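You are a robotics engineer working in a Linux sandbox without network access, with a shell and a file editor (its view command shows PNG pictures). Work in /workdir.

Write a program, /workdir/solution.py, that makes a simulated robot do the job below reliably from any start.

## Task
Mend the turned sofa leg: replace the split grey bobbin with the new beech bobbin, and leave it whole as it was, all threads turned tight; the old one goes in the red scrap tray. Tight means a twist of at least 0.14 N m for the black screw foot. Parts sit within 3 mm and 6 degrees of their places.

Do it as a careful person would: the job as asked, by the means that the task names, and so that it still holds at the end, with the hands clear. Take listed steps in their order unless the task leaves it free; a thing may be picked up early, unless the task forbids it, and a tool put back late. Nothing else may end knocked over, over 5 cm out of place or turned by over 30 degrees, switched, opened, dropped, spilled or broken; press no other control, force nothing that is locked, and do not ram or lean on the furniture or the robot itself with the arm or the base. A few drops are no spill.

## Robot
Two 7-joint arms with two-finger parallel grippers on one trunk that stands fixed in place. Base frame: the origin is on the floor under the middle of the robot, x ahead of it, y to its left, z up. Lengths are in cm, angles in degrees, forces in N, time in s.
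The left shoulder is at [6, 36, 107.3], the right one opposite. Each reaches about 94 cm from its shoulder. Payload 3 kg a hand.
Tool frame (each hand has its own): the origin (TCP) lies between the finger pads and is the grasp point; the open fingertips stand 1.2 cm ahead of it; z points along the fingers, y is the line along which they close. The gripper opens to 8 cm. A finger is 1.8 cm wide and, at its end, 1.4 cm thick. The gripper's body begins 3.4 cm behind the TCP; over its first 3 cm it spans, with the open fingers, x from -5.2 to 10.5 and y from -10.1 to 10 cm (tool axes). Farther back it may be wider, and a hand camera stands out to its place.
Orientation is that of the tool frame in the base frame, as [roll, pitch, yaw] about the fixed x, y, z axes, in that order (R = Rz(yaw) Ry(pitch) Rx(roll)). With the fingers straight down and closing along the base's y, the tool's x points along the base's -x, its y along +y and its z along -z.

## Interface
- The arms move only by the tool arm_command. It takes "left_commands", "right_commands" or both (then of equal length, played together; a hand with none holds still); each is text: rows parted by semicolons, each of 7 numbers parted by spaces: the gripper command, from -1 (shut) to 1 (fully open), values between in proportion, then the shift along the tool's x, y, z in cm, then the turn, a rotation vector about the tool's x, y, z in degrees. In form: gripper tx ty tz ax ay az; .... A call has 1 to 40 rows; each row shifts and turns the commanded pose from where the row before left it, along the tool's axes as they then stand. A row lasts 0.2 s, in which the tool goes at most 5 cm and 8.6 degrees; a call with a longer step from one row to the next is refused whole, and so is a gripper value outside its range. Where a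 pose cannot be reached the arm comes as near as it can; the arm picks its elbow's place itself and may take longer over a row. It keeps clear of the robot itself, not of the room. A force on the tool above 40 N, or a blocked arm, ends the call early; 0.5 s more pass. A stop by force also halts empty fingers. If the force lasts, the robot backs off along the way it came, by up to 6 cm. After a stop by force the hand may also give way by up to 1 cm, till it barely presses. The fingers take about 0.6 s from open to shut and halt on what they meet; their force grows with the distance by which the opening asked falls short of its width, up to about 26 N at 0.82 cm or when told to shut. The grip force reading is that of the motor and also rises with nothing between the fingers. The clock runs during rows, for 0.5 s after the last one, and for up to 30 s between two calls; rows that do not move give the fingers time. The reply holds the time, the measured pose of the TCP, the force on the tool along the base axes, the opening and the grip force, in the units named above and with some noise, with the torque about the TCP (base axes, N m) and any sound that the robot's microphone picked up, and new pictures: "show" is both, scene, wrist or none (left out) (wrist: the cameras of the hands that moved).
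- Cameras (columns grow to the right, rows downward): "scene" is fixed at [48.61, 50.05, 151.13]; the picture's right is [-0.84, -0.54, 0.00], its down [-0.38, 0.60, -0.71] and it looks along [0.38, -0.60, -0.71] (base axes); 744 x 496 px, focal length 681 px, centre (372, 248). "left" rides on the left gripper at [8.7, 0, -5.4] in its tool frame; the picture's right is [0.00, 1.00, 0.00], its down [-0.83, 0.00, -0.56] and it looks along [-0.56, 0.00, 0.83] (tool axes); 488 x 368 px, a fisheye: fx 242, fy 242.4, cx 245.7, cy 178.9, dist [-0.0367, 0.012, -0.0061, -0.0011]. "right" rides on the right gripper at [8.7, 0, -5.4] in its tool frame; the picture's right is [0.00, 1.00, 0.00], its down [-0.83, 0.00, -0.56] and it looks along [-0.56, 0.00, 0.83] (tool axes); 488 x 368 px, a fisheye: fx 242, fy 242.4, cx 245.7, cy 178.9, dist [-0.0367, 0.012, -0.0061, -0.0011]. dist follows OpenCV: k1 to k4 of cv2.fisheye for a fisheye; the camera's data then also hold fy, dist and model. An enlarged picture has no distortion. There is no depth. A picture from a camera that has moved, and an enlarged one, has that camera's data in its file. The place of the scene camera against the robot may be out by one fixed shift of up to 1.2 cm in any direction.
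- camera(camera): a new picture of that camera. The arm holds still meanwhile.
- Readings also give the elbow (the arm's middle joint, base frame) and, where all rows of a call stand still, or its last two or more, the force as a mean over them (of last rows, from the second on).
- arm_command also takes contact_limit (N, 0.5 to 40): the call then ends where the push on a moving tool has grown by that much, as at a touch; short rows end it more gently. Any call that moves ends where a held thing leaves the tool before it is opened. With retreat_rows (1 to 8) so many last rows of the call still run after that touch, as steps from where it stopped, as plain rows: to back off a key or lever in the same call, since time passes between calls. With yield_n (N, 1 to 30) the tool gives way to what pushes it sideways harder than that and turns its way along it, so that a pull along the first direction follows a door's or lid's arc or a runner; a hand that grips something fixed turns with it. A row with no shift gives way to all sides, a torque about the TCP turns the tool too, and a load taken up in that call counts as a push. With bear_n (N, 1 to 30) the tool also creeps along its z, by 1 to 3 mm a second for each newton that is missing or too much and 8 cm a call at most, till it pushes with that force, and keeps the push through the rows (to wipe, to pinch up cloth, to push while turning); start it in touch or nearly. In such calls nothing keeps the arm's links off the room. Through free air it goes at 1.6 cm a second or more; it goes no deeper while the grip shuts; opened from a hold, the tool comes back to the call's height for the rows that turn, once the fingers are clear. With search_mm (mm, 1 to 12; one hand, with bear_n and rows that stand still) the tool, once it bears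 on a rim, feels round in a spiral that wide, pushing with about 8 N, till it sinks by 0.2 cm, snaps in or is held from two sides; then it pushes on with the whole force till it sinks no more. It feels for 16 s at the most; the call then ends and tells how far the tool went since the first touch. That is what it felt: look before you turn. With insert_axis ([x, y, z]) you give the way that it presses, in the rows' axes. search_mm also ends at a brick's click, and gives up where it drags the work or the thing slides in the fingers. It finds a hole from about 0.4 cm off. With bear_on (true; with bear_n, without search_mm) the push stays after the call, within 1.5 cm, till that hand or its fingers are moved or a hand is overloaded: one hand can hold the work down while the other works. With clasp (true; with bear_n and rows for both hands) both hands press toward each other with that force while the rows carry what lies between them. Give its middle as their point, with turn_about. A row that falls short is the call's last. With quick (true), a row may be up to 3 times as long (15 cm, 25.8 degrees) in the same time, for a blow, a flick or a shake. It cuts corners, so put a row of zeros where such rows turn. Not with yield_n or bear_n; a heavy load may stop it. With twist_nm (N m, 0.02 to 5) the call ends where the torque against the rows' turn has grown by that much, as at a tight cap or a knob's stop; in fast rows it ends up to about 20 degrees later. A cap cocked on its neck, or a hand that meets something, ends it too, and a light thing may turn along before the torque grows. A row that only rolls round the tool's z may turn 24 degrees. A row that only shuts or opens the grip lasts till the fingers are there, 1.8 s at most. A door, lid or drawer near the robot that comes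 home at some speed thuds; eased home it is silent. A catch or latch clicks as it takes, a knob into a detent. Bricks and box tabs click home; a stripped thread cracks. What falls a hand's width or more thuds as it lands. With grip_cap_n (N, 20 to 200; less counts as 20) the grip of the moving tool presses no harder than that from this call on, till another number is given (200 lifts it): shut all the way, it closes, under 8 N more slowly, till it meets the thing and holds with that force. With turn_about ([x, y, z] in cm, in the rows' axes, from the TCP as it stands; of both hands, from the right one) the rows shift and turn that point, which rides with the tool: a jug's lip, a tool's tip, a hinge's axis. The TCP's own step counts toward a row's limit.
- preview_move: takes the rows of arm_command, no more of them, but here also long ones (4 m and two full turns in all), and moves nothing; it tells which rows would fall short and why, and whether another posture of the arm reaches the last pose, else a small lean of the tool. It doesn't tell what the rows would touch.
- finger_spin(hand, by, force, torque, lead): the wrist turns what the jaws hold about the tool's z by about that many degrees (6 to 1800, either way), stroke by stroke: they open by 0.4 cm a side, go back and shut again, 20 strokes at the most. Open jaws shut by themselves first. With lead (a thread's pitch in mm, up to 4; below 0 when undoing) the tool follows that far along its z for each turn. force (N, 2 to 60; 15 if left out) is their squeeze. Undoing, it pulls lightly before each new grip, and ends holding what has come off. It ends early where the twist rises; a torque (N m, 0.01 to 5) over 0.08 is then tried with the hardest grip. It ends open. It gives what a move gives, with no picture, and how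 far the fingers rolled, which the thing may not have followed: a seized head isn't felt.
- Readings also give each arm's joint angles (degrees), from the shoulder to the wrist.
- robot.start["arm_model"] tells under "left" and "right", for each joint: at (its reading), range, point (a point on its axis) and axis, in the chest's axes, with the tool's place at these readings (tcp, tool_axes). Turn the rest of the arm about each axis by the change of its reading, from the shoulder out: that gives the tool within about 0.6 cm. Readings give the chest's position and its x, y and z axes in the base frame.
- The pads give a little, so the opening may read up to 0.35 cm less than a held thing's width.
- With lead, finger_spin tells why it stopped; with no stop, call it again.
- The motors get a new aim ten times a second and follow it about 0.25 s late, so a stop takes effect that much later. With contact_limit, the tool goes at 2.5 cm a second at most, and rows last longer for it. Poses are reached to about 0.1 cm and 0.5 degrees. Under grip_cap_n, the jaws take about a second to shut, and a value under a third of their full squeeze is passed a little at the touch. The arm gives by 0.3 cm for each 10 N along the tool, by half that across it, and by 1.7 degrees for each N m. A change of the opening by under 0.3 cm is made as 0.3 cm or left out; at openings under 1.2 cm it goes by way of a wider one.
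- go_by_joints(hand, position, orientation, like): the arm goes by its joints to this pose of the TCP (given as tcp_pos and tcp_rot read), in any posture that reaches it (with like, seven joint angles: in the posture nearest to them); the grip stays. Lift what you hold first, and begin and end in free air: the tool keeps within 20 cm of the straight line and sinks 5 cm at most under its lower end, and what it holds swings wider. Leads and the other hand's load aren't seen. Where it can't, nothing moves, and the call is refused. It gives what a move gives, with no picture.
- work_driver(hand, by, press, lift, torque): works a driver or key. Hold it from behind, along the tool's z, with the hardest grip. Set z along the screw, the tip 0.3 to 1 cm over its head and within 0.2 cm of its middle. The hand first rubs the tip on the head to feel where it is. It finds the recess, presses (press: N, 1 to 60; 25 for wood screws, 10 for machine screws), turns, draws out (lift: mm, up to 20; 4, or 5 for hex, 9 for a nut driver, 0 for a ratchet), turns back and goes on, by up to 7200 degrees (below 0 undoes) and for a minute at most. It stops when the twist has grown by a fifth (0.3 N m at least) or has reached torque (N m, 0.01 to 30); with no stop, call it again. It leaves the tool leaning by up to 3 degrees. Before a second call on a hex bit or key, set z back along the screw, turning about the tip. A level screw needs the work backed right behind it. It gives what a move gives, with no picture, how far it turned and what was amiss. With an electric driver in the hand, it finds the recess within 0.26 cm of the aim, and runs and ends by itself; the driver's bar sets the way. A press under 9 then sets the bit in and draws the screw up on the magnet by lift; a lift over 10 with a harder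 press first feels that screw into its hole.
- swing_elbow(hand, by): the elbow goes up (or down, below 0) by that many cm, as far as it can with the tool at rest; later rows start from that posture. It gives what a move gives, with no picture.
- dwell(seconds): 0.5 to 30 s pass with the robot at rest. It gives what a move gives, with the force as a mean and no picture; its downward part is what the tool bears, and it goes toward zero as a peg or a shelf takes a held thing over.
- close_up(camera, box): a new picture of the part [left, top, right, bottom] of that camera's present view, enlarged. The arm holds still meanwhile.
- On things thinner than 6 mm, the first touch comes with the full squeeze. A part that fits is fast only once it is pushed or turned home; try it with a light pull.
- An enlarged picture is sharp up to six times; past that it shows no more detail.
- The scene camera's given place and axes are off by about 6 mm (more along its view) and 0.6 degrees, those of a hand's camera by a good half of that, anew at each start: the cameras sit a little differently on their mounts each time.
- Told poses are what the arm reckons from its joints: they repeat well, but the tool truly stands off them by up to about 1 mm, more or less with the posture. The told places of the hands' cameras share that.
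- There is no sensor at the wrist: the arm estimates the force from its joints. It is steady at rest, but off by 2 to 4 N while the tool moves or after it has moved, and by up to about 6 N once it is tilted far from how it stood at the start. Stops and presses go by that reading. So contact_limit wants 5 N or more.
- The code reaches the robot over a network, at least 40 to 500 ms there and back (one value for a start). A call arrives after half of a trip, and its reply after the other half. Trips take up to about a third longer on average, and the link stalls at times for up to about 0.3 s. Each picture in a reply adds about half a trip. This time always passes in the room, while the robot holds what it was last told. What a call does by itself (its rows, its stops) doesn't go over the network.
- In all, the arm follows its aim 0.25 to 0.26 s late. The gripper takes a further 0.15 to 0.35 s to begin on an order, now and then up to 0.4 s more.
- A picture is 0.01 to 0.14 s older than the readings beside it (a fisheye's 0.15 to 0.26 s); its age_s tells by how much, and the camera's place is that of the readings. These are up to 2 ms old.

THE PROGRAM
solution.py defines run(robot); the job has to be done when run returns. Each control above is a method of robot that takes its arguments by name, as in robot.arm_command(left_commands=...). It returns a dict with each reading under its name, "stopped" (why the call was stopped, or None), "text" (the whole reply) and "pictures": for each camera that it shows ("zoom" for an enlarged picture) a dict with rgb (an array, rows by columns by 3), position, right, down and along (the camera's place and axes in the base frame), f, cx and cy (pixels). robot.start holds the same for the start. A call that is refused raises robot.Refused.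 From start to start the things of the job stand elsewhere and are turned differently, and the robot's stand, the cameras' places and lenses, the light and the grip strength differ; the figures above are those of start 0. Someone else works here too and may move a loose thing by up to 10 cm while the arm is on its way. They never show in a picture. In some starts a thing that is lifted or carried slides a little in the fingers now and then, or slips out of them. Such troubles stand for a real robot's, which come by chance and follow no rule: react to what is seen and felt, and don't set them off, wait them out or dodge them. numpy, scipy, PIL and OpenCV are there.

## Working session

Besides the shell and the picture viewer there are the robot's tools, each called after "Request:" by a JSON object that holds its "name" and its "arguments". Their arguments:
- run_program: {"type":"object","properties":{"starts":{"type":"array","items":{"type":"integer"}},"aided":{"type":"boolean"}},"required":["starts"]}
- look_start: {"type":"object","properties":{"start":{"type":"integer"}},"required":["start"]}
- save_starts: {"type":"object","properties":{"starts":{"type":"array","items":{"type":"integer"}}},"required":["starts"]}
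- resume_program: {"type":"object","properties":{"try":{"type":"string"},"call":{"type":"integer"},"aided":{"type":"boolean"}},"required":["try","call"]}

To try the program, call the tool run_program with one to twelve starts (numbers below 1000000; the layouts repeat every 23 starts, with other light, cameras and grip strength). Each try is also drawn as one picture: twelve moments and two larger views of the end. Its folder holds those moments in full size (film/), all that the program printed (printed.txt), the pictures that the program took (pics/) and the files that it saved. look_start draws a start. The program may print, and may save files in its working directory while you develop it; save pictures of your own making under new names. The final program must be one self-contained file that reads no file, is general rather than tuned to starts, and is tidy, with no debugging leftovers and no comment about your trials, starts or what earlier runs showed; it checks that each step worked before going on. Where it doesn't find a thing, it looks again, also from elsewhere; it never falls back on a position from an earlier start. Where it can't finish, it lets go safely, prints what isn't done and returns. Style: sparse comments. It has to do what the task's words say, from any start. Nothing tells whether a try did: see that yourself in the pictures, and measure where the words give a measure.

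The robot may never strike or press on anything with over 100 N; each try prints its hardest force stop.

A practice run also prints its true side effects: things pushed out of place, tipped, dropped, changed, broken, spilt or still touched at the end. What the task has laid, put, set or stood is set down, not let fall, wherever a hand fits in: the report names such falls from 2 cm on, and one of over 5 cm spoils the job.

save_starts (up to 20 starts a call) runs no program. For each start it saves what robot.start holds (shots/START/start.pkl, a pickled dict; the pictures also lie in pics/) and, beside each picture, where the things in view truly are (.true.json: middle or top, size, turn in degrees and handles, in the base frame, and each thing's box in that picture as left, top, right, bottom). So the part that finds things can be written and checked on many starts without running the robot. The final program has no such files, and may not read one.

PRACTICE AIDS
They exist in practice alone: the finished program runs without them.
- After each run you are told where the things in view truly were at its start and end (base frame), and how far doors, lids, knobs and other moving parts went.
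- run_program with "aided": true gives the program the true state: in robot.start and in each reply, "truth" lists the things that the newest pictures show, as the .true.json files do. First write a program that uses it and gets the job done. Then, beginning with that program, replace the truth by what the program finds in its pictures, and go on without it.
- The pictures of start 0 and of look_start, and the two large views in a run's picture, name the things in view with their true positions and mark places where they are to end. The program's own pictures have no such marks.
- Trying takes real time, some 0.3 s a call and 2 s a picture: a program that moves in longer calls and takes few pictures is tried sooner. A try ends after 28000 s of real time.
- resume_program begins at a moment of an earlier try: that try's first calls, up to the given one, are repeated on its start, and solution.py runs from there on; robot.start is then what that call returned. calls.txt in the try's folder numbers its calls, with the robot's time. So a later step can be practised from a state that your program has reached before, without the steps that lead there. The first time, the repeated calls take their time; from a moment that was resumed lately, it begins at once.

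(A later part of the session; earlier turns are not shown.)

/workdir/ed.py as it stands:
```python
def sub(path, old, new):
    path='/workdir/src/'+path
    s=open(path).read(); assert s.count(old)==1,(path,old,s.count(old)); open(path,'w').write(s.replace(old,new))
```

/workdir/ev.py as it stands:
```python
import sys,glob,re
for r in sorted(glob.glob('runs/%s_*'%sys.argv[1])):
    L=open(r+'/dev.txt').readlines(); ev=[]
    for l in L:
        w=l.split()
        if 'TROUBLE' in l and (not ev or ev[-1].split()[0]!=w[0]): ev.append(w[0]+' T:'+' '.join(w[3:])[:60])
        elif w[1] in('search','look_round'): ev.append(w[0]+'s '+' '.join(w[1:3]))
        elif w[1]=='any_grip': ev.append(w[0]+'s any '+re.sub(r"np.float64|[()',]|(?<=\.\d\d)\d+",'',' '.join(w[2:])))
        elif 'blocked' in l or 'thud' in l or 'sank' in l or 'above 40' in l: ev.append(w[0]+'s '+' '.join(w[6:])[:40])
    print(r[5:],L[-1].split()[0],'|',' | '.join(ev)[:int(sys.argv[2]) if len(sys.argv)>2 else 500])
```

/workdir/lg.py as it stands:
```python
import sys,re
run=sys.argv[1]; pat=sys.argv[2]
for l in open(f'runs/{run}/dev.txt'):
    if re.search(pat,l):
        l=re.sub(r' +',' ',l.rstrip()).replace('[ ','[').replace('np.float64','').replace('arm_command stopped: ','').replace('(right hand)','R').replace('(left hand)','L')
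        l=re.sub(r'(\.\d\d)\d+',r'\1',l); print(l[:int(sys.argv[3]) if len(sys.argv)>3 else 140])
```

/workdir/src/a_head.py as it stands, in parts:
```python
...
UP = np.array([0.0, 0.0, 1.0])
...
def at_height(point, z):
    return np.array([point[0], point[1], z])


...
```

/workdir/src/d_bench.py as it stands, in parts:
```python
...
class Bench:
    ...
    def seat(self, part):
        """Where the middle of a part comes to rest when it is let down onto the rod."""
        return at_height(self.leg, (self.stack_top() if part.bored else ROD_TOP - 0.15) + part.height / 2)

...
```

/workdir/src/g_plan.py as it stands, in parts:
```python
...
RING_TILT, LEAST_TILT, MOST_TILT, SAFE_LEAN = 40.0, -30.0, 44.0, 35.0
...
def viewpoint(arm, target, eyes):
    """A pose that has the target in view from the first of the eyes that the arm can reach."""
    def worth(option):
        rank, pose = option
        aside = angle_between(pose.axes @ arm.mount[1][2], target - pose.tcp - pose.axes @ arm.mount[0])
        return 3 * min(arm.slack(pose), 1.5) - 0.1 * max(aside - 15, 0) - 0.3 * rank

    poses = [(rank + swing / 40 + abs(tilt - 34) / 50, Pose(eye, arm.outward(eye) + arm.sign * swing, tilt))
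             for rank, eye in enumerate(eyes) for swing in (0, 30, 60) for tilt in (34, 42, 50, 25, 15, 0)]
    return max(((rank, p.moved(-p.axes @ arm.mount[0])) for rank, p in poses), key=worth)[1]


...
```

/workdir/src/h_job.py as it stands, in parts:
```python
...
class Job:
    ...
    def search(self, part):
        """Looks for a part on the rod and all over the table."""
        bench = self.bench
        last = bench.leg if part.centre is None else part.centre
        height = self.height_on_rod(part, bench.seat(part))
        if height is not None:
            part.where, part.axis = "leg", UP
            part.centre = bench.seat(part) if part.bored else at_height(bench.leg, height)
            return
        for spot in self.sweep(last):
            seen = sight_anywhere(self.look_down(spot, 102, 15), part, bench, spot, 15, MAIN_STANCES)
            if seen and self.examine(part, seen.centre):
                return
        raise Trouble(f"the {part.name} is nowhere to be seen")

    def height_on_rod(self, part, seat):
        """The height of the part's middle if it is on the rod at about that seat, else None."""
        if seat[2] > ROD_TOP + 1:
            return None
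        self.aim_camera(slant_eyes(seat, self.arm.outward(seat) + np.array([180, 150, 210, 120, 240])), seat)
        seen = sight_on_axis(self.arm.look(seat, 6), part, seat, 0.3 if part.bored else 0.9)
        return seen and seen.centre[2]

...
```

Request:
{"name": "run_program", "arguments": {"starts": [200,201,202,203,204,205,206,207,208,209,210,211], "aided": true}}

```text
start 200: the program ran to its end; ended at 591 s after 273 calls; force stops 0; side effects: none; picture: runs/032_start200/film.png
truly, at the start (base frame, cm): new beech bobbin middle [83.8, 3.9, 74.2], turned -29.0 degrees; dark leg collar middle [76.5, 1.5, 77.8], turned -90.0 degrees; grey leg baluster middle [76.5, 1.5, 79.6], turned -90.0 degrees; white leg bead middle [76.5, 1.5, 81.5], turned -90.0 degrees; brass leg ferrule middle [76.5, 1.5, 82.6], turned -90.0 degrees; black screw foot middle [76.5, 1.5, 84.1], turned -90.0 degrees; split grey bobbin middle [76.5, 1.5, 76.0], turned -90.0 degrees; scrap tray top [81.5, -13.6, 73.4], turned -92.0 degrees; green velvet swatch middle [64.0, 28.8, 74.4], turned -90.0 degrees; teal corduroy swatch middle [62.0, 36.4, 74.4], turned -90.0 degrees; ribbed card rest middle [72.0, 32.6, 73.6], turned -90.0 degrees; red canvas swatch middle [78.0, 28.8, 74.4], turned -90.0 degrees; brass post cap middle [60.0, 42.8, 73.6], turned -90.0 degrees; blue twill swatch middle [78.2, 36.4, 74.4], turned -90.0 degrees; brass post cap middle [60.0, 47.6, 73.6], turned -90.0 degrees; sample book back board middle [74.2, 45.2, 76.0], turned -90.0 degrees
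truly, at the end (base frame, cm): new beech bobbin middle [76.5, 1.5, 76.0], turned -45.0 degrees; dark leg collar middle [76.5, 1.5, 77.8], turned -88.0 degrees; grey leg baluster middle [76.5, 1.5, 79.6], turned -138.0 degrees; white leg bead middle [76.5, 1.5, 81.5], turned -88.0 degrees; brass leg ferrule middle [76.5, 1.5, 82.6], turned -89.0 degrees; black screw foot middle [76.5, 1.5, 84.1], turned 70.0 degrees; split grey bobbin middle [81.8, -13.7, 74.6], turned -161.0 degrees; scrap tray top [81.5, -13.6, 73.4], turned -92.0 degrees; brass post cap middle [60.0, 42.8, 73.6], turned -90.0 degrees; teal corduroy swatch middle [62.0, 36.4, 74.4], turned -90.0 degrees; brass post cap middle [60.0, 47.6, 73.6], turned -90.0 degrees; green velvet swatch middle [64.0, 28.8, 74.4], turned -90.0 degrees; pink linen swatch middle [63.3, 54.0, 74.4], turned -90.0 degrees
The leg is mended.
clock 591.0

start 201: the program ran to its end; ended at 537 s after 246 calls; force stops 0; side effects: none; picture: runs/032_start201/film.png
truly, at the start (base frame, cm): new beech bobbin middle [71.3, -12.4, 74.2], turned 110.0 degrees; dark leg collar middle [76.5, 1.5, 77.8], turned -90.0 degrees; grey leg baluster middle [76.5, 1.5, 79.6], turned -90.0 degrees; white leg bead middle [76.5, 1.5, 81.5], turned -90.0 degrees; brass leg ferrule middle [76.5, 1.5, 82.6], turned -90.0 degrees; black screw foot middle [76.5, 1.5, 84.1], turned -90.0 degrees; split grey bobbin middle [76.5, 1.5, 76.0], turned -90.0 degrees; scrap tray top [81.5, -12.5, 73.4], turned -90.0 degrees; green velvet swatch middle [64.0, 28.8, 74.4], turned -90.0 degrees; teal corduroy swatch middle [62.0, 36.4, 74.4], turned -90.0 degrees; ribbed card rest middle [72.0, 32.6, 73.6], turned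 -90.0 degrees; brass post cap middle [60.0, 42.8, 73.6], turned -90.0 degrees; red canvas swatch middle [78.0, 28.8, 74.4], turned -90.0 degrees; blue twill swatch middle [78.2, 36.4, 74.4], turned -90.0 degrees; brass post cap middle [60.0, 47.6, 73.6], turned -90.0 degrees; sample book back board middle [74.2, 45.2, 76.0], turned -90.0 degrees
truly, at the end (base frame, cm): new beech bobbin middle [76.5, 1.5, 76.0], turned 125.0 degrees; dark leg collar middle [76.5, 1.5, 77.8], turned -77.0 degrees; grey leg baluster middle [76.5, 1.5, 79.6], turned -87.0 degrees; white leg bead middle [76.5, 1.5, 81.5], turned -144.0 degrees; brass leg ferrule middle [76.5, 1.5, 82.6], turned -87.0 degrees; black screw foot middle [76.5, 1.5, 84.1], turned 76.0 degrees; split grey bobbin middle [81.8, -12.7, 74.6], turned -161.0 degrees; scrap tray top [81.5, -12.5, 73.4], turned -90.0 degrees; brass post cap middle [60.0, 42.8, 73.6], turned -90.0 degrees; teal corduroy swatch middle [62.0, 36.4, 74.4], turned -90.0 degrees; brass post cap middle [60.0, 47.6, 73.6], turned -90.0 degrees; green velvet swatch middle [64.0, 28.8, 74.4], turned -90.0 degrees; pink linen swatch middle [63.3, 54.0, 74.4], turned -90.0 degrees
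The leg is mended.
clock 537.3

start 202: the program ran to its end; ended at 264 s after 124 calls; force stops 0; side effects: none; picture: runs/032_start202/film.png
truly, at the start (base frame, cm): new beech bobbin middle [75.9, 9.3, 74.2], turned 8.0 degrees; dark leg collar middle [76.5, -3.5, 77.8], turned -90.0 degrees; grey leg baluster middle [76.5, -3.5, 79.6], turned -90.0 degrees; white leg bead middle [76.5, -3.5, 81.5], turned -90.0 degrees; brass leg ferrule middle [76.5, -3.5, 82.6], turned -90.0 degrees; black screw foot middle [76.5, -3.5, 84.1], turned -90.0 degrees; split grey bobbin middle [76.5, -3.5, 76.0], turned -90.0 degrees; scrap tray top [71.9, -15.7, 73.4], turned -100.0 degrees; green velvet swatch middle [64.0, 23.8, 74.4], turned -90.0 degrees; teal corduroy swatch middle [62.0, 31.4, 74.4], turned -90.0 degrees; ribbed card rest middle [72.0, 27.6, 73.6], turned -90.0 degrees; red canvas swatch middle [78.0, 23.8, 74.4], turned -90.0 degrees; blue twill swatch middle [78.2, 31.4, 74.4], turned -90.0 degrees; brass post cap middle [60.0, 37.8, 73.6], turned -90.0 degrees; red scrap tray middle [71.9, -15.7, 74.4], turned -100.0 degrees; brass post cap middle [60.0, 42.6, 73.6], turned -90.0 degrees
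truly, at the end (base frame, cm): new beech bobbin middle [75.9, 9.3, 74.2], turned 8.0 degrees; dark leg collar middle [76.5, -3.5, 77.8], turned -90.0 degrees; grey leg baluster middle [76.5, -3.5, 79.6], turned -90.0 degrees; white leg bead middle [76.5, -3.5, 81.5], turned -90.0 degrees; brass leg ferrule middle [76.5, -3.5, 82.6], turned -101.0 degrees; black screw foot middle [66.6, -3.1, 73.9], turned 65.0 degrees; split grey bobbin middle [76.5, -3.5, 76.0], turned -90.0 degrees; scrap tray top [71.9, -15.7, 73.4], turned -100.0 degrees; brass post cap middle [60.0, 37.8, 73.6], turned -90.0 degrees; brass post cap middle [60.0, 42.6, 73.6], turned -90.0 degrees; teal corduroy swatch middle [62.0, 31.4, 74.4], turned -90.0 degrees; pink linen swatch middle [63.3, 49.0, 74.4], turned -90.0 degrees; green velvet swatch middle [64.0, 23.8, 74.4], turned -90.0 degrees
While trying to take off the ferrule: the ferrule slipped out of the fingers
While trying to take off the ferrule: the fingers missed the ferrule
While trying to take off the ferrule: the fingers missed the ferrule
While trying to take off the ferrule: the fingers missed the ferrule
While trying to take off the ferrule: the fingers missed the ferrule
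While trying to take off the ferrule: the fingers missed the ferrule
Not done: take off the ferrule; take off the bead; take off the baluster; take off the collar; put the split bobbin into the tray; put on the new bobbin; put on the collar; put on the baluster; put on the bead; put on the ferrule; put on the foot; turn the foot tight
clock 264.0

start 203: the program ran to its end; ended at 504 s after 241 calls; force stops 0; side effects: none; picture: runs/032_start203/film.png
truly, at the start (base frame, cm): new beech bobbin middle [74.3, 16.2, 74.2], turned 69.0 degrees; dark leg collar middle [76.5, 1.5, 77.8], turned -90.0 degrees; grey leg baluster middle [76.5, 1.5, 79.6], turned -90.0 degrees; white leg bead middle [76.5, 1.5, 81.5], turned -90.0 degrees; brass leg ferrule middle [76.5, 1.5, 82.6], turned -90.0 degrees; black screw foot middle [76.5, 1.5, 84.1], turned -90.0 degrees; split grey bobbin middle [76.5, 1.5, 76.0], turned -90.0 degrees; scrap tray top [74.8, -11.2, 73.4], turned -84.0 degrees; green velvet swatch middle [64.0, 28.8, 74.4], turned -90.0 degrees; teal corduroy swatch middle [62.0, 36.4, 74.4], turned -90.0 degrees; red scrap tray middle [74.8, -11.2, 74.4], turned -84.0 degrees; brass post cap middle [60.0, 42.8, 73.6], turned -90.0 degrees
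truly, at the end (base frame, cm): new beech bobbin middle [76.5, 1.5, 76.0], turned 60.0 degrees; dark leg collar middle [76.5, 1.5, 77.8], turned -90.0 degrees; grey leg baluster middle [76.5, 1.5, 79.6], turned -89.0 degrees; white leg bead middle [76.5, 1.5, 81.5], turned -89.0 degrees; brass leg ferrule middle [76.5, 1.5, 82.6], turned -89.0 degrees; black screw foot middle [76.5, 1.5, 84.1], turned 73.0 degrees; split grey bobbin middle [74.8, -11.2, 74.6], turned -152.0 degrees; scrap tray top [74.8, -11.2, 73.4], turned -84.0 degrees; brass post cap middle [60.0, 42.8, 73.6], turned -90.0 degrees; teal corduroy swatch middle [62.0, 36.4, 74.4], turned -90.0 degrees; brass post cap middle [60.0, 47.6, 73.6], turned -90.0 degrees; green velvet swatch middle [64.0, 28.8, 74.4], turned -90.0 degrees; pink linen swatch middle [63.3, 54.0, 74.4], turned -90.0 degrees
The leg is mended.
clock 503.5

start 204: the program ran to its end; ended at 502 s after 247 calls; force stops 0; side effects: none; picture: runs/032_start204/film.png
truly, at the start (base frame, cm): new beech bobbin middle [67.0, 8.9, 74.2], turned 60.0 degrees; dark leg collar middle [76.5, 1.5, 77.8], turned -90.0 degrees; grey leg baluster middle [76.5, 1.5, 79.6], turned -90.0 degrees; white leg bead middle [76.5, 1.5, 81.5], turned -90.0 degrees; brass leg ferrule middle [76.5, 1.5, 82.6], turned -90.0 degrees; black screw foot middle [76.5, 1.5, 84.1], turned -90.0 degrees; split grey bobbin middle [76.5, 1.5, 76.0], turned -90.0 degrees; scrap tray top [75.2, -11.8, 73.4], turned -51.0 degrees; green velvet swatch middle [64.0, 28.8, 74.4], turned -90.0 degrees; teal corduroy swatch middle [62.0, 36.4, 74.4], turned -90.0 degrees; red scrap tray middle [75.2, -11.8, 74.4], turned -51.0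 degrees; brass post cap middle [60.0, 42.8, 73.6], turned -90.0 degrees; ribbed card rest middle [72.0, 32.6, 73.6], turned -90.0 degrees; red canvas swatch middle [78.0, 28.8, 74.4], turned -90.0 degrees; brass post cap middle [60.0, 47.6, 73.6], turned -90.0 degrees
truly, at the end (base frame, cm): new beech bobbin middle [76.5, 1.5, 76.0], turned 52.0 degrees; dark leg collar middle [76.5, 1.5, 77.8], turned -109.0 degrees; grey leg baluster middle [76.5, 1.5, 79.6], turned -114.0 degrees; white leg bead middle [76.5, 1.5, 81.5], turned -82.0 degrees; brass leg ferrule middle [76.5, 1.5, 82.6], turned -90.0 degrees; black screw foot middle [76.5, 1.5, 84.1], turned 73.0 degrees; split grey bobbin middle [75.0, -12.0, 74.6], turned -122.0 degrees; scrap tray top [75.2, -11.8, 73.4], turned -51.0 degrees; brass post cap middle [60.0, 42.8, 73.6], turned -90.0 degrees; teal corduroy swatch middle [62.0, 36.4, 74.4], turned -90.0 degrees; brass post cap middle [60.0, 47.6, 73.6], turned -90.0 degrees; green velvet swatch middle [64.0, 28.8, 74.4], turned -90.0 degrees; pink linen swatch middle [63.3, 54.0, 74.4], turned -90.0 degrees
The leg is mended.
clock 501.9

start 205: the program ran to its end; ended at 569 s after 282 calls; force stops 0; side effects: none; picture: runs/032_start205/film.png
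truly, at the start (base frame, cm): new beech bobbin middle [84.7, -7.5, 74.2], turned 54.0 degrees; dark leg collar middle [76.5, -8.5, 77.8], turned -90.0 degrees; grey leg baluster middle [76.5, -8.5, 79.6], turned -90.0 degrees; white leg bead middle [76.5, -8.5, 81.5], turned -90.0 degrees; brass leg ferrule middle [76.5, -8.5, 82.6], turned -90.0 degrees; black screw foot middle [76.5, -8.5, 84.1], turned -90.0 degrees; split grey bobbin middle [76.5, -8.5, 76.0], turned -90.0 degrees; scrap tray top [80.3, -20.7, 73.4], turned -66.0 degrees; green velvet swatch middle [64.0, 18.8, 74.4], turned -90.0 degrees; teal corduroy swatch middle [62.0, 26.4, 74.4], turned -90.0 degrees; ribbed card rest middle [72.0, 22.6, 73.6], turned -90.0 degrees; brass post cap middle [60.0, 32.8, 73.6], turned -90.0 degrees; red canvas swatch middle [78.0, 18.8, 74.4], turned -90.0 degrees; blue twill swatch middle [78.2, 26.4, 74.4], turned -90.0 degrees; brass post cap middle [60.0, 37.6, 73.6], turned -90.0 degrees
truly, at the end (base frame, cm): new beech bobbin middle [76.5, -8.5, 76.0], turned 90.0 degrees; dark leg collar middle [76.5, -8.5, 77.8], turned -92.0 degrees; grey leg baluster middle [76.5, -8.5, 79.6], turned -89.0 degrees; white leg bead middle [76.5, -8.5, 81.5], turned -88.0 degrees; brass leg ferrule middle [76.5, -8.5, 82.6], turned -90.0 degrees; black screw foot middle [76.5, -8.5, 84.1], turned 72.0 degrees; split grey bobbin middle [80.8, -21.5, 74.6], turned -136.0 degrees; scrap tray top [80.3, -20.8, 73.4], turned -65.0 degrees; brass post cap middle [60.0, 37.6, 73.6], turned -90.0 degrees; brass post cap middle [60.0, 32.8, 73.6], turned -90.0 degrees; pink linen swatch middle [63.3, 44.0, 74.4], turned -90.0 degrees; teal corduroy swatch middle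 [62.0, 26.4, 74.4], turned -90.0 degrees; green velvet swatch middle [64.0, 18.8, 74.4], turned -90.0 degrees
While trying to take off the collar: the collar slipped out of the fingers
The leg is mended.
clock 568.6

start 206: the program ran to its end; ended at 528 s after 253 calls; force stops 0; side effects: none; picture: runs/032_start206/film.png
truly, at the start (base frame, cm): new beech bobbin middle [83.2, 7.5, 74.2], turned -171.0 degrees; dark leg collar middle [76.5, -3.5, 77.8], turned -90.0 degrees; grey leg baluster middle [76.5, -3.5, 79.6], turned -90.0 degrees; white leg bead middle [76.5, -3.5, 81.5], turned -90.0 degrees; brass leg ferrule middle [76.5, -3.5, 82.6], turned -90.0 degrees; black screw foot middle [76.5, -3.5, 84.1], turned -90.0 degrees; split grey bobbin middle [76.5, -3.5, 76.0], turned -90.0 degrees; scrap tray top [66.7, 9.9, 73.4], turned -74.0 degrees; teal corduroy swatch middle [62.0, 31.4, 74.4], turned -90.0 degrees; green velvet swatch middle [64.0, 23.8, 74.4], turned -90.0 degrees; brass post cap middle [60.0, 37.8, 73.6], turned -90.0 degrees; brass post cap middle [60.0, 42.6, 73.6], turned -90.0 degrees; red scrap tray middle [66.7, 9.9, 74.4], turned -74.0 degrees; ribbed card rest middle [72.0, 27.6, 73.6], turned -90.0 degrees; pink linen swatch middle [63.3, 49.0, 74.4], turned -90.0 degrees; red canvas swatch middle [78.0, 23.8, 74.4], turned -90.0 degrees
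truly, at the end (base frame, cm): new beech bobbin middle [76.5, -3.5, 76.0], turned -174.0 degrees; dark leg collar middle [76.5, -3.6, 77.8], turned -86.0 degrees; grey leg baluster middle [76.5, -3.5, 79.6], turned -87.0 degrees; white leg bead middle [76.5, -3.5, 81.5], turned -88.0 degrees; brass leg ferrule middle [76.5, -3.5, 82.6], turned -89.0 degrees; black screw foot middle [76.5, -3.5, 84.1], turned 70.0 degrees; split grey bobbin middle [66.7, 9.8, 74.6], turned -139.0 degrees; scrap tray top [66.7, 9.9, 73.4], turned -74.0 degrees; brass post cap middle [60.0, 37.8, 73.6], turned -90.0 degrees; brass post cap middle [60.0, 42.6, 73.6], turned -90.0 degrees; teal corduroy swatch middle [62.0, 31.4, 74.4], turned -90.0 degrees; pink linen swatch middle [63.3, 49.0, 74.4], turned -90.0 degrees; green velvet swatch middle [64.0, 23.8, 74.4], turned -90.0 degrees
The leg is mended.
clock 527.5

start 207: the program ran to its end; ended at 529 s after 266 calls; force stops 0; side effects: none; picture: runs/032_start207/film.png
truly, at the start (base frame, cm): new beech bobbin middle [63.3, -0.6, 74.2], turned -139.0 degrees; dark leg collar middle [76.5, 1.5, 77.8], turned -90.0 degrees; grey leg baluster middle [76.5, 1.5, 79.6], turned -90.0 degrees; white leg bead middle [76.5, 1.5, 81.5], turned -90.0 degrees; brass leg ferrule middle [76.5, 1.5, 82.6], turned -90.0 degrees; black screw foot middle [76.5, 1.5, 84.1], turned -90.0 degrees; split grey bobbin middle [76.5, 1.5, 76.0], turned -90.0 degrees; scrap tray top [78.4, -13.1, 73.4], turned -85.0 degrees; green velvet swatch middle [64.0, 28.8, 74.4], turned -90.0 degrees; teal corduroy swatch middle [62.0, 36.4, 74.4], turned -90.0 degrees; ribbed card rest middle [72.0, 32.6, 73.6], turned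 -90.0 degrees; brass post cap middle [60.0, 42.8, 73.6], turned -90.0 degrees
truly, at the end (base frame, cm): new beech bobbin middle [76.5, 1.5, 76.0], turned -143.0 degrees; dark leg collar middle [76.5, 1.5, 77.8], turned -71.0 degrees; grey leg baluster middle [76.5, 1.5, 79.6], turned -114.0 degrees; white leg bead middle [76.5, 1.5, 81.5], turned -83.0 degrees; brass leg ferrule middle [76.5, 1.5, 82.6], turned -138.0 degrees; black screw foot middle [76.5, 1.5, 84.1], turned 74.0 degrees; split grey bobbin middle [78.4, -13.0, 74.6], turned -159.0 degrees; scrap tray top [78.4, -13.1, 73.4], turned -85.0 degrees; brass post cap middle [60.0, 42.8, 73.6], turned -90.0 degrees; teal corduroy swatch middle [62.0, 36.4, 74.4], turned -90.0 degrees; brass post cap middle [60.0, 47.6, 73.6], turned -90.0 degrees; green velvet swatch middle [64.0, 28.8, 74.4], turned -90.0 degrees; pink linen swatch middle [63.3, 54.0, 74.4], turned -90.0 degrees
The leg is mended.
clock 529.4

start 208: the program ran to its end; ended at 520 s after 253 calls; force stops 0; side effects: none; picture: runs/032_start208/film.png
truly, at the start (base frame, cm): new beech bobbin middle [67.2, 11.5, 74.2], turned -21.0 degrees; dark leg collar middle [76.5, 1.5, 77.8], turned -90.0 degrees; grey leg baluster middle [76.5, 1.5, 79.6], turned -90.0 degrees; white leg bead middle [76.5, 1.5, 81.5], turned -90.0 degrees; brass leg ferrule middle [76.5, 1.5, 82.6], turned -90.0 degrees; black screw foot middle [76.5, 1.5, 84.1], turned -90.0 degrees; split grey bobbin middle [76.5, 1.5, 76.0], turned -90.0 degrees; scrap tray top [71.0, -11.4, 73.4], turned -109.0 degrees; green velvet swatch middle [64.0, 28.8, 74.4], turned -90.0 degrees; teal corduroy swatch middle [62.0, 36.4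, 74.4], turned -90.0 degrees; ribbed card rest middle [72.0, 32.6, 73.6], turned -90.0 degrees; brass post cap middle [60.0, 42.8, 73.6], turned -90.0 degrees; red canvas swatch middle [78.0, 28.8, 74.4], turned -90.0 degrees; blue twill swatch middle [78.2, 36.4, 74.4], turned -90.0 degrees; brass post cap middle [60.0, 47.6, 73.6], turned -90.0 degrees; red scrap tray middle [71.0, -11.4, 74.4], turned -109.0 degrees
truly, at the end (base frame, cm): new beech bobbin middle [76.5, 1.5, 76.0], turned -38.0 degrees; dark leg collar middle [76.5, 1.5, 77.8], turned -88.0 degrees; grey leg baluster middle [76.5, 1.5, 79.6], turned -96.0 degrees; white leg bead middle [76.5, 1.5, 81.5], turned -95.0 degrees; brass leg ferrule middle [76.5, 1.5, 82.6], turned -89.0 degrees; black screw foot middle [76.5, 1.5, 84.1], turned 73.0 degrees; split grey bobbin middle [70.9, -11.4, 74.6], turned -91.0 degrees; scrap tray top [71.0, -11.4, 73.4], turned -109.0 degrees; brass post cap middle [60.0, 42.8, 73.6], turned -90.0 degrees; teal corduroy swatch middle [62.0, 36.4, 74.4], turned -90.0 degrees; brass post cap middle [60.0, 47.6, 73.6], turned -90.0 degrees; green velvet swatch middle [64.0, 28.8, 74.4], turned -90.0 degrees; pink linen swatch middle [63.3, 54.0, 74.4], turned -90.0 degrees
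The leg is mended.
clock 520.1

start 209: the program ran to its end; ended at 620 s after 278 calls; force stops 0; side effects: none; picture: runs/032_start209/film.png
truly, at the start (base frame, cm): new beech bobbin middle [84.2, 0.9, 74.2], turned -111.0 degrees; dark leg collar middle [76.5, 1.5, 77.8], turned -90.0 degrees; grey leg baluster middle [76.5, 1.5, 79.6], turned -90.0 degrees; white leg bead middle [76.5, 1.5, 81.5], turned -90.0 degrees; brass leg ferrule middle [76.5, 1.5, 82.6], turned -90.0 degrees; black screw foot middle [76.5, 1.5, 84.1], turned -90.0 degrees; split grey bobbin middle [76.5, 1.5, 76.0], turned -90.0 degrees; scrap tray top [76.1, -12.2, 73.4], turned -77.0 degrees; red scrap tray middle [76.1, -12.2, 74.4], turned -77.0 degrees; green velvet swatch middle [64.0, 28.8, 74.4], turned -90.0 degrees; red canvas swatch middle [78.0, 28.8, 74.4], turned -90.0 degrees; ribbed card rest middle [72.0, 32.6, 73.6], turned -90.0 degrees; teal corduroy swatch middle [62.0, 36.4, 74.4], turned -90.0 degrees; blue twill swatch middle [78.2, 36.4, 74.4], turned -90.0 degrees
truly, at the end (base frame, cm): new beech bobbin middle [76.5, 1.5, 76.0], turned -124.0 degrees; dark leg collar middle [76.5, 1.5, 77.8], turned -89.0 degrees; grey leg baluster middle [76.5, 1.5, 79.6], turned -89.0 degrees; white leg bead middle [76.5, 1.5, 81.5], turned -134.0 degrees; brass leg ferrule middle [76.5, 1.5, 82.6], turned -90.0 degrees; black screw foot middle [76.5, 1.5, 84.1], turned 73.0 degrees; split grey bobbin middle [76.1, -12.2, 74.6], turned -146.0 degrees; scrap tray top [76.1, -12.2, 73.4], turned -77.0 degrees; brass post cap middle [60.0, 42.8, 73.6], turned -90.0 degrees; teal corduroy swatch middle [62.0, 36.4, 74.4], turned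 -90.0 degrees; brass post cap middle [60.0, 47.6, 73.6], turned -90.0 degrees; green velvet swatch middle [64.0, 28.8, 74.4], turned -90.0 degrees; pink linen swatch middle [63.3, 54.0, 74.4], turned -90.0 degrees
The leg is mended.
clock 619.6

start 210: the program ran to its end; ended at 539 s after 256 calls; force stops 0; side effects: none; picture: runs/032_start210/film.png
truly, at the start (base frame, cm): new beech bobbin middle [83.8, 15.0, 74.2], turned -77.0 degrees; dark leg collar middle [76.5, 1.5, 77.8], turned -90.0 degrees; grey leg baluster middle [76.5, 1.5, 79.6], turned -90.0 degrees; white leg bead middle [76.5, 1.5, 81.5], turned -90.0 degrees; brass leg ferrule middle [76.5, 1.5, 82.6], turned -90.0 degrees; black screw foot middle [76.5, 1.5, 84.1], turned -90.0 degrees; split grey bobbin middle [76.5, 1.5, 76.0], turned -90.0 degrees; scrap tray top [76.2, -13.3, 73.4], turned -99.0 degrees; green velvet swatch middle [64.0, 28.8, 74.4], turned -90.0 degrees; teal corduroy swatch middle [62.0, 36.4, 74.4], turned -90.0 degrees; ribbed card rest middle [72.0, 32.6, 73.6], turned -90.0 degrees; red canvas swatch middle [78.0, 28.8, 74.4], turned -90.0 degrees; blue twill swatch middle [78.2, 36.4, 74.4], turned -90.0 degrees; brass post cap middle [60.0, 42.8, 73.6], turned -90.0 degrees; sample book back board middle [74.2, 45.2, 76.0], turned -90.0 degrees; brass post cap middle [60.0, 47.6, 73.6], turned -90.0 degrees
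truly, at the end (base frame, cm): new beech bobbin middle [76.5, 1.5, 76.0], turned -89.0 degrees; dark leg collar middle [76.5, 1.5, 77.8], turned -84.0 degrees; grey leg baluster middle [76.5, 1.5, 79.6], turned -85.0 degrees; white leg bead middle [76.6, 1.5, 81.5], turned -80.0 degrees; brass leg ferrule middle [76.5, 1.5, 82.6], turned -90.0 degrees; black screw foot middle [76.5, 1.5, 84.1], turned 79.0 degrees; split grey bobbin middle [76.4, -13.4, 74.6], turned -80.0 degrees; scrap tray top [76.2, -13.3, 73.4], turned -99.0 degrees; brass post cap middle [60.0, 42.8, 73.6], turned -90.0 degrees; teal corduroy swatch middle [62.0, 36.4, 74.4], turned -90.0 degrees; brass post cap middle [60.0, 47.6, 73.6], turned -90.0 degrees; green velvet swatch middle [64.0, 28.8, 74.4], turned -90.0 degrees; pink linen swatch middle [63.3, 54.0, 74.4], turned -90.0 degrees
The leg is mended.
clock 539.1

start 211: the program ran to its end; ended at 583 s after 256 calls; force stops 0; side effects: none; picture: runs/032_start211/film.png
truly, at the start (base frame, cm): new beech bobbin middle [65.0, -10.0, 74.2], turned 124.0 degrees; dark leg collar middle [76.5, 1.5, 77.8], turned -90.0 degrees; grey leg baluster middle [76.5, 1.5, 79.6], turned -90.0 degrees; white leg bead middle [76.5, 1.5, 81.5], turned -90.0 degrees; brass leg ferrule middle [76.5, 1.5, 82.6], turned -90.0 degrees; black screw foot middle [76.5, 1.5, 84.1], turned -90.0 degrees; split grey bobbin middle [76.5, 1.5, 76.0], turned -90.0 degrees; scrap tray top [81.4, -12.3, 73.4], turned -92.0 degrees; green velvet swatch middle [64.0, 28.8, 74.4], turned -90.0 degrees; teal corduroy swatch middle [62.0, 36.4, 74.4], turned -90.0 degrees; brass post cap middle [60.0, 42.8, 73.6], turned -90.0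 degrees; ribbed card rest middle [72.0, 32.6, 73.6], turned -90.0 degrees; red scrap tray middle [81.4, -12.3, 74.4], turned -92.0 degrees; red canvas swatch middle [78.0, 28.8, 74.4], turned -90.0 degrees; brass post cap middle [60.0, 47.6, 73.6], turned -90.0 degrees
truly, at the end (base frame, cm): new beech bobbin middle [76.5, 1.5, 76.0], turned 137.0 degrees; dark leg collar middle [76.5, 1.5, 77.8], turned -89.0 degrees; grey leg baluster middle [76.5, 1.5, 79.6], turned -87.0 degrees; white leg bead middle [76.5, 1.5, 81.5], turned -135.0 degrees; brass leg ferrule middle [76.5, 1.5, 82.6], turned -90.0 degrees; black screw foot middle [76.5, 1.5, 84.1], turned 74.0 degrees; split grey bobbin middle [81.3, -12.4, 74.6], turned -165.0 degrees; scrap tray top [81.4, -12.3, 73.4], turned -92.0 degrees; brass post cap middle [60.0, 42.8, 73.6], turned -90.0 degrees; teal corduroy swatch middle [62.0, 36.4, 74.4], turned -90.0 degrees; brass post cap middle [60.0, 47.6, 73.6], turned -90.0 degrees; green velvet swatch middle [64.0, 28.8, 74.4], turned -90.0 degrees; pink linen swatch middle [63.3, 54.0, 74.4], turned -90.0 degrees
The leg is mended.
clock 582.4
```

```bash
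cd /workdir; python3 ev.py 032
```

```text
032_start200 584.9 | 246.1s any left bite 0.60 room 0.48 lean 17.0 2.29
032_start201 530.9 | 
032_start202 258.4 | 160.6 T:grasp the ferrule slipped out of the fingers | 160.6s search ferrule | 170.6 T:grasp the fingers missed the ferrule | 170.6s look_round right | 207.4 T:grasp the fingers missed the ferrule | 216.7 T:grasp the fingers missed the ferrule | 216.7s look_round right | 251.4 T:grasp the fingers missed the ferrule | 258.4 T:grasp the fingers missed the ferrule
032_start203 497.1 | 
032_start204 495.6 | 
032_start205 562.7 | 205.1 T:set_down the collar slipped out of the fingers | 205.1s search collar | 247.2s any right bite 0.60 room 0.72 lean 17.0 0.19
032_start206 522.1 | 
032_start207 523.6 | 277.6s search collar
032_start208 514.0 | 315.6s hand): it sank and bears again, or is he | 372.3s hand): it sank and bears again, or is he
032_start209 613.4 | 248.1s any left bite 0.23 room 0.37 lean 23.0 8.46 | 327.8s search new
032_start210 534.0 | 362.9s search bead
032_start211 575.5 | 451.1s hand): it sank and bears again, or is he
```

```bash
cd /workdir; python3 lg.py 032_start202 '^ 1[5-7][0-9]\.' 150 | head -32; awk '$2>150 && $2<172' runs/032_start202/joints.txt | sed 's/  */ /g' | cut -c1-170
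```

```text
 151.6 -> None w 4.43 [66.48 -3.04 78.57]
 151.6 view 7 park/look call 71
 151.6 sight_near foot [66.62 -3.14 73.87] ax[-0.01 -0.01 1. ] share 0.86 mis 0.03 err [0.02 -0.04 -0.03] tilt 0 0.3s
 151.6 STATE 70 ferrule leg table
 151.6 lift_off ferrule right call 71
 154.8 grasp ferrule [76.41 -3.63 83.8 ] az25 t40 r0 right call 72
 159.7 call 75 R: the held thing left the tool; the commanded [76.36, -3.74, 87.22]
 160.6 TROUBLE in grasp the ferrule slipped out of the fingers
 160.6 TROUBLE in lift_off the ferrule slipped out of the fingers
 160.6 STATE 76 ferrule lost table
 160.6 search ferrule right call 76
 163.1 view 8 search/height_on_rod call 78
 163.1 sight_on_axis ferrule [76.62 -3.58 82.43] ax[0. 0. 1.] share 0.73 mis 0.23 err [0.12 -0.08 -0.17] tilt 0 0.0s
 163.1 STATE 77 ferrule leg table
 163.1 lift_off ferrule right call 78
 165.7 grasp ferrule [76.41 -3.63 84.8 ] az25 t40 r0 right call 79
 170.6 TROUBLE in grasp the fingers missed the ferrule
 170.6 TROUBLE in lift_off the fingers missed the ferrule
 170.6 look_round right call 83
 173.6 view 9 look_round/locate_tray/look_down/look call 85
 173.6 find_tray (array([72.19, -15.89, 0. ]), (170.49))
 178.4 view 10 look_round/examine/look_down/look call 87
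 178.4 sight_closely new bobbin [75.95 9.19 74.33] ax[0. -0. 1.] share 0.72 mis 0.18 err [0.05 -0.11 0.13] tilt 0 2.2s
69 150.1 arm_c r [66.6 -3.14 74.5 ] err [0. 0. 0.] az29 t0 [ 19 53 11 90 -14 38 -172] [ 34 -25 120] [0 1 3] 4.43
70 151.6 arm_c r [66.48 -3.04 78.57] err [-0.02 0.05 -0.03] az29 t0 [ 18 48 12 92 -14 42 -172] [ 33 -25 123] [2 0 0] 4.43
72 154.8 arm_c r [76.43 -3.75 86.81] err [ 0.02 -0.12 0.04] az25 t40 [ 21 46 1 98 -22 -3 -161] [ 32 -26 123] [0 0 2] 3.94
73 157.0 arm_c r [76.41 -3.71 83.79] err [-0. -0.08 0.03] az25 t40 [ 22 50 -1 96 -22 -6 -160] [ 33 -25 121] [1 1 3] 3.94
74 158.3 arm_c r [76.35 -3.66 83.78] err [-0.06 -0.03 -0.02] az25 t40 [ 22 50 -1 96 -22 -6 -160] [ 33 -25 121] [0 3 1] 2.42
75 159.7 arm_c r [76.36 -3.74 87.22] err [-0.05 -0.11 -0.08] az25 t40 [ 21 45 1 98 -23 -4 -160] [ 32 -26 124] [2 0 2] 0.0
76 160.6 arm_c r [76.36 -3.72 87.22] err [0. 0.02 0. ] az24 t40 [ 21 45 1 98 -23 -4 -160] [ 32 -26 124] [2 0 2] 0.0
77 163.1 arm_c r [63.51 -9.06 87.23] err [-0.05 -0.03 0.01] az-5 t50 [ 83 50 -52 130 12 -17 -134] [ 16 -10 124] [-1 0 2] 8.0
79 165.7 arm_c r [76.44 -3.62 85.28] err [0.03 0.01 0.08] az25 t40 [ 21 48 0 96 -30 -4 -153] [ 33 -26 122] [1 2 3] 3.86
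80 166.6 arm_c r [76.43 -3.69 84.76] err [ 0.02 -0.06 0.04] az25 t40 [ 21 49 0 96 -30 -5 -153] [ 33 -26 122] [1 2 2] 3.86
81 168.1 arm_c r [76.4 -3.58 84.77] err [-0.01 0.05 -0.03] az25 t40 [ 21 49 0 96 -30 -5 -153] [ 33 -26 122] [0 6 1] 0.74
82 169.4 arm_c r [76.46 -3.67 84.76] err [ 0.05 -0.04 -0.04] az25 t40 [ 20 49 0 95 -30 -5 -153] [ 33 -26 122] [1 2 2] 3.94
83 170.6 arm_c r [76.39 -3.7 88.85] err [-0.02 -0.07 -0.15] az25 t40 [ 19 44 3 98 -26 -2 -158] [ 32 -27 125] [1 1 1] 3.94
```

```bash
cd /workdir; python3 - <<'E'
from ed import sub
sub('h_job.py','''        last = bench.leg if part.centre is None else part.centre
        height = self.height_on_rod(part, bench.seat(part))
        if height is not None:
            part.where, part.axis = "leg", UP
            part.centre = bench.seat(part) if part.bored else at_height(bench.leg, height)
            return
''','''        last, seat = bench.leg if part.centre is None else part.centre, bench.seat(part)
        height = self.height_on_rod(part, seat)
        if height:
            part.where, part.centre, part.axis = "leg", seat if part.bored else at_height(seat, height), UP
            return
''')
sub('g_plan.py','for tilt in (34, 42, 50, 25, 15, 0)]','for tilt in (34, MOST_TILT, 25, 15, 0)]')
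E
python3 lg.py 032_start205 'slipped|search|sight_(any|clos)|left the tool' 150 | sed -n '3,9p'; for r in 207 209 210; do python3 ctx.py 032_start$r ' search ' 3 8 1 | grep -E 'sight_|search|pick' | cut -c1-130; done; ./build.sh devhook.py
```

```text
 204.4 call 103 2 R: the held thing left the tool; the commanded [64.92, 6.99, 79.0]
 205.1 TROUBLE in set_down the collar slipped out of the fingers
 205.1 TROUBLE in park the collar slipped out of the fingers
 205.1 search collar right call 104
 208.2 view 11 search/height_on_rod call 106
 211.4 view 12 search/look_down/look call 108
 211.4 sight_anywhere collar [64.86 7.25 73.45] ax[-0.33 -0.24 0.91] share 0.84 mis 0.08 err [0.06 0.05 -0.05] tilt 0 3.7s
 277.6 view 17 pick_up/look call 139
 277.6 sight_near collar None true [71.9 17.5 73.5] tilt 0 1.2s
 277.6 search collar right call 139
 282.0 view 18 search/height_on_rod call 141
 282.0 sight_on_axis collar None true [71.9 17.5 73.5] tilt 0 0.0s
 285.2 view 19 search/look_down/look call 143
 285.2 sight_anywhere collar [71.78 17.56 73.83] ax[-0.02 0.02 1. ] share 0.78 mis 0.05 err [-0.12 0.06 0.33] tilt 0 3.8s
 291.3 view 20 search/examine/look_down/look call 145
 291.3 sight_closely collar [71.88 17.58 73.49] ax[0.02 -0. 1. ] share 0.92 mis 0.32 err [-0.02 0.08 -0.01] tilt 0 2.3s
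 291.3 pick_up collar right call 145
 327.8 view 18 pick_up/look call 143
 327.8 sight_near new bobbin None true [59.4 20.6 74.2] tilt 0 1.0s
 327.8 search new bobbin right call 143
 332.3 view 19 search/height_on_rod call 145
 332.3 sight_on_axis new bobbin None true [59.4 20.6 74.2] tilt 0 0.0s
 344.2 view 20 search/look_down/look call 149
 344.2 sight_anywhere new bobbin [59.3 20.64 74.19] ax[-0.03 0.01 1. ] share 0.76 mis 0.01 err [-0.1 0.04 -0.01] tilt 0 4.2s
 351.0 view 21 search/examine/look_down/look call 151
 351.0 sight_closely new bobbin [59.27 20.61 74.18] ax[-0. -0. 1.] share 0.81 mis 0.12 err [-0.13 0.01 -0.02] tilt 0 2.4s
 351.0 pick_up new bobbin right call 151
 362.9 view 22 pick_up/look call 176
 362.9 sight_near bead None true [57.5 -2.5 73.6] tilt 0 0.9s
 362.9 search bead right call 176
 367.7 view 23 search/height_on_rod call 179
 367.7 sight_on_axis bead None true [57.5 -2.5 73.6] tilt 0 0.0s
 370.3 view 24 search/look_down/look call 181
 370.3 sight_anywhere bead [57.37 -2.45 73.45] ax[-0.03 0.01 1. ] share 0.85 mis 0.21 err [-0.13 0.05 -0.15] tilt 0 4.6s
 377.5 view 25 search/examine/look_down/look call 183
 377.5 sight_closely bead [57.42 -2.43 73.52] ax[0.01 -0.01 1. ] share 0.99 mis 0.12 err [-0.08 0.07 -0.08] tilt 0 2.1s
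 377.5 pick_up bead right call 183
1499 solution.py
```

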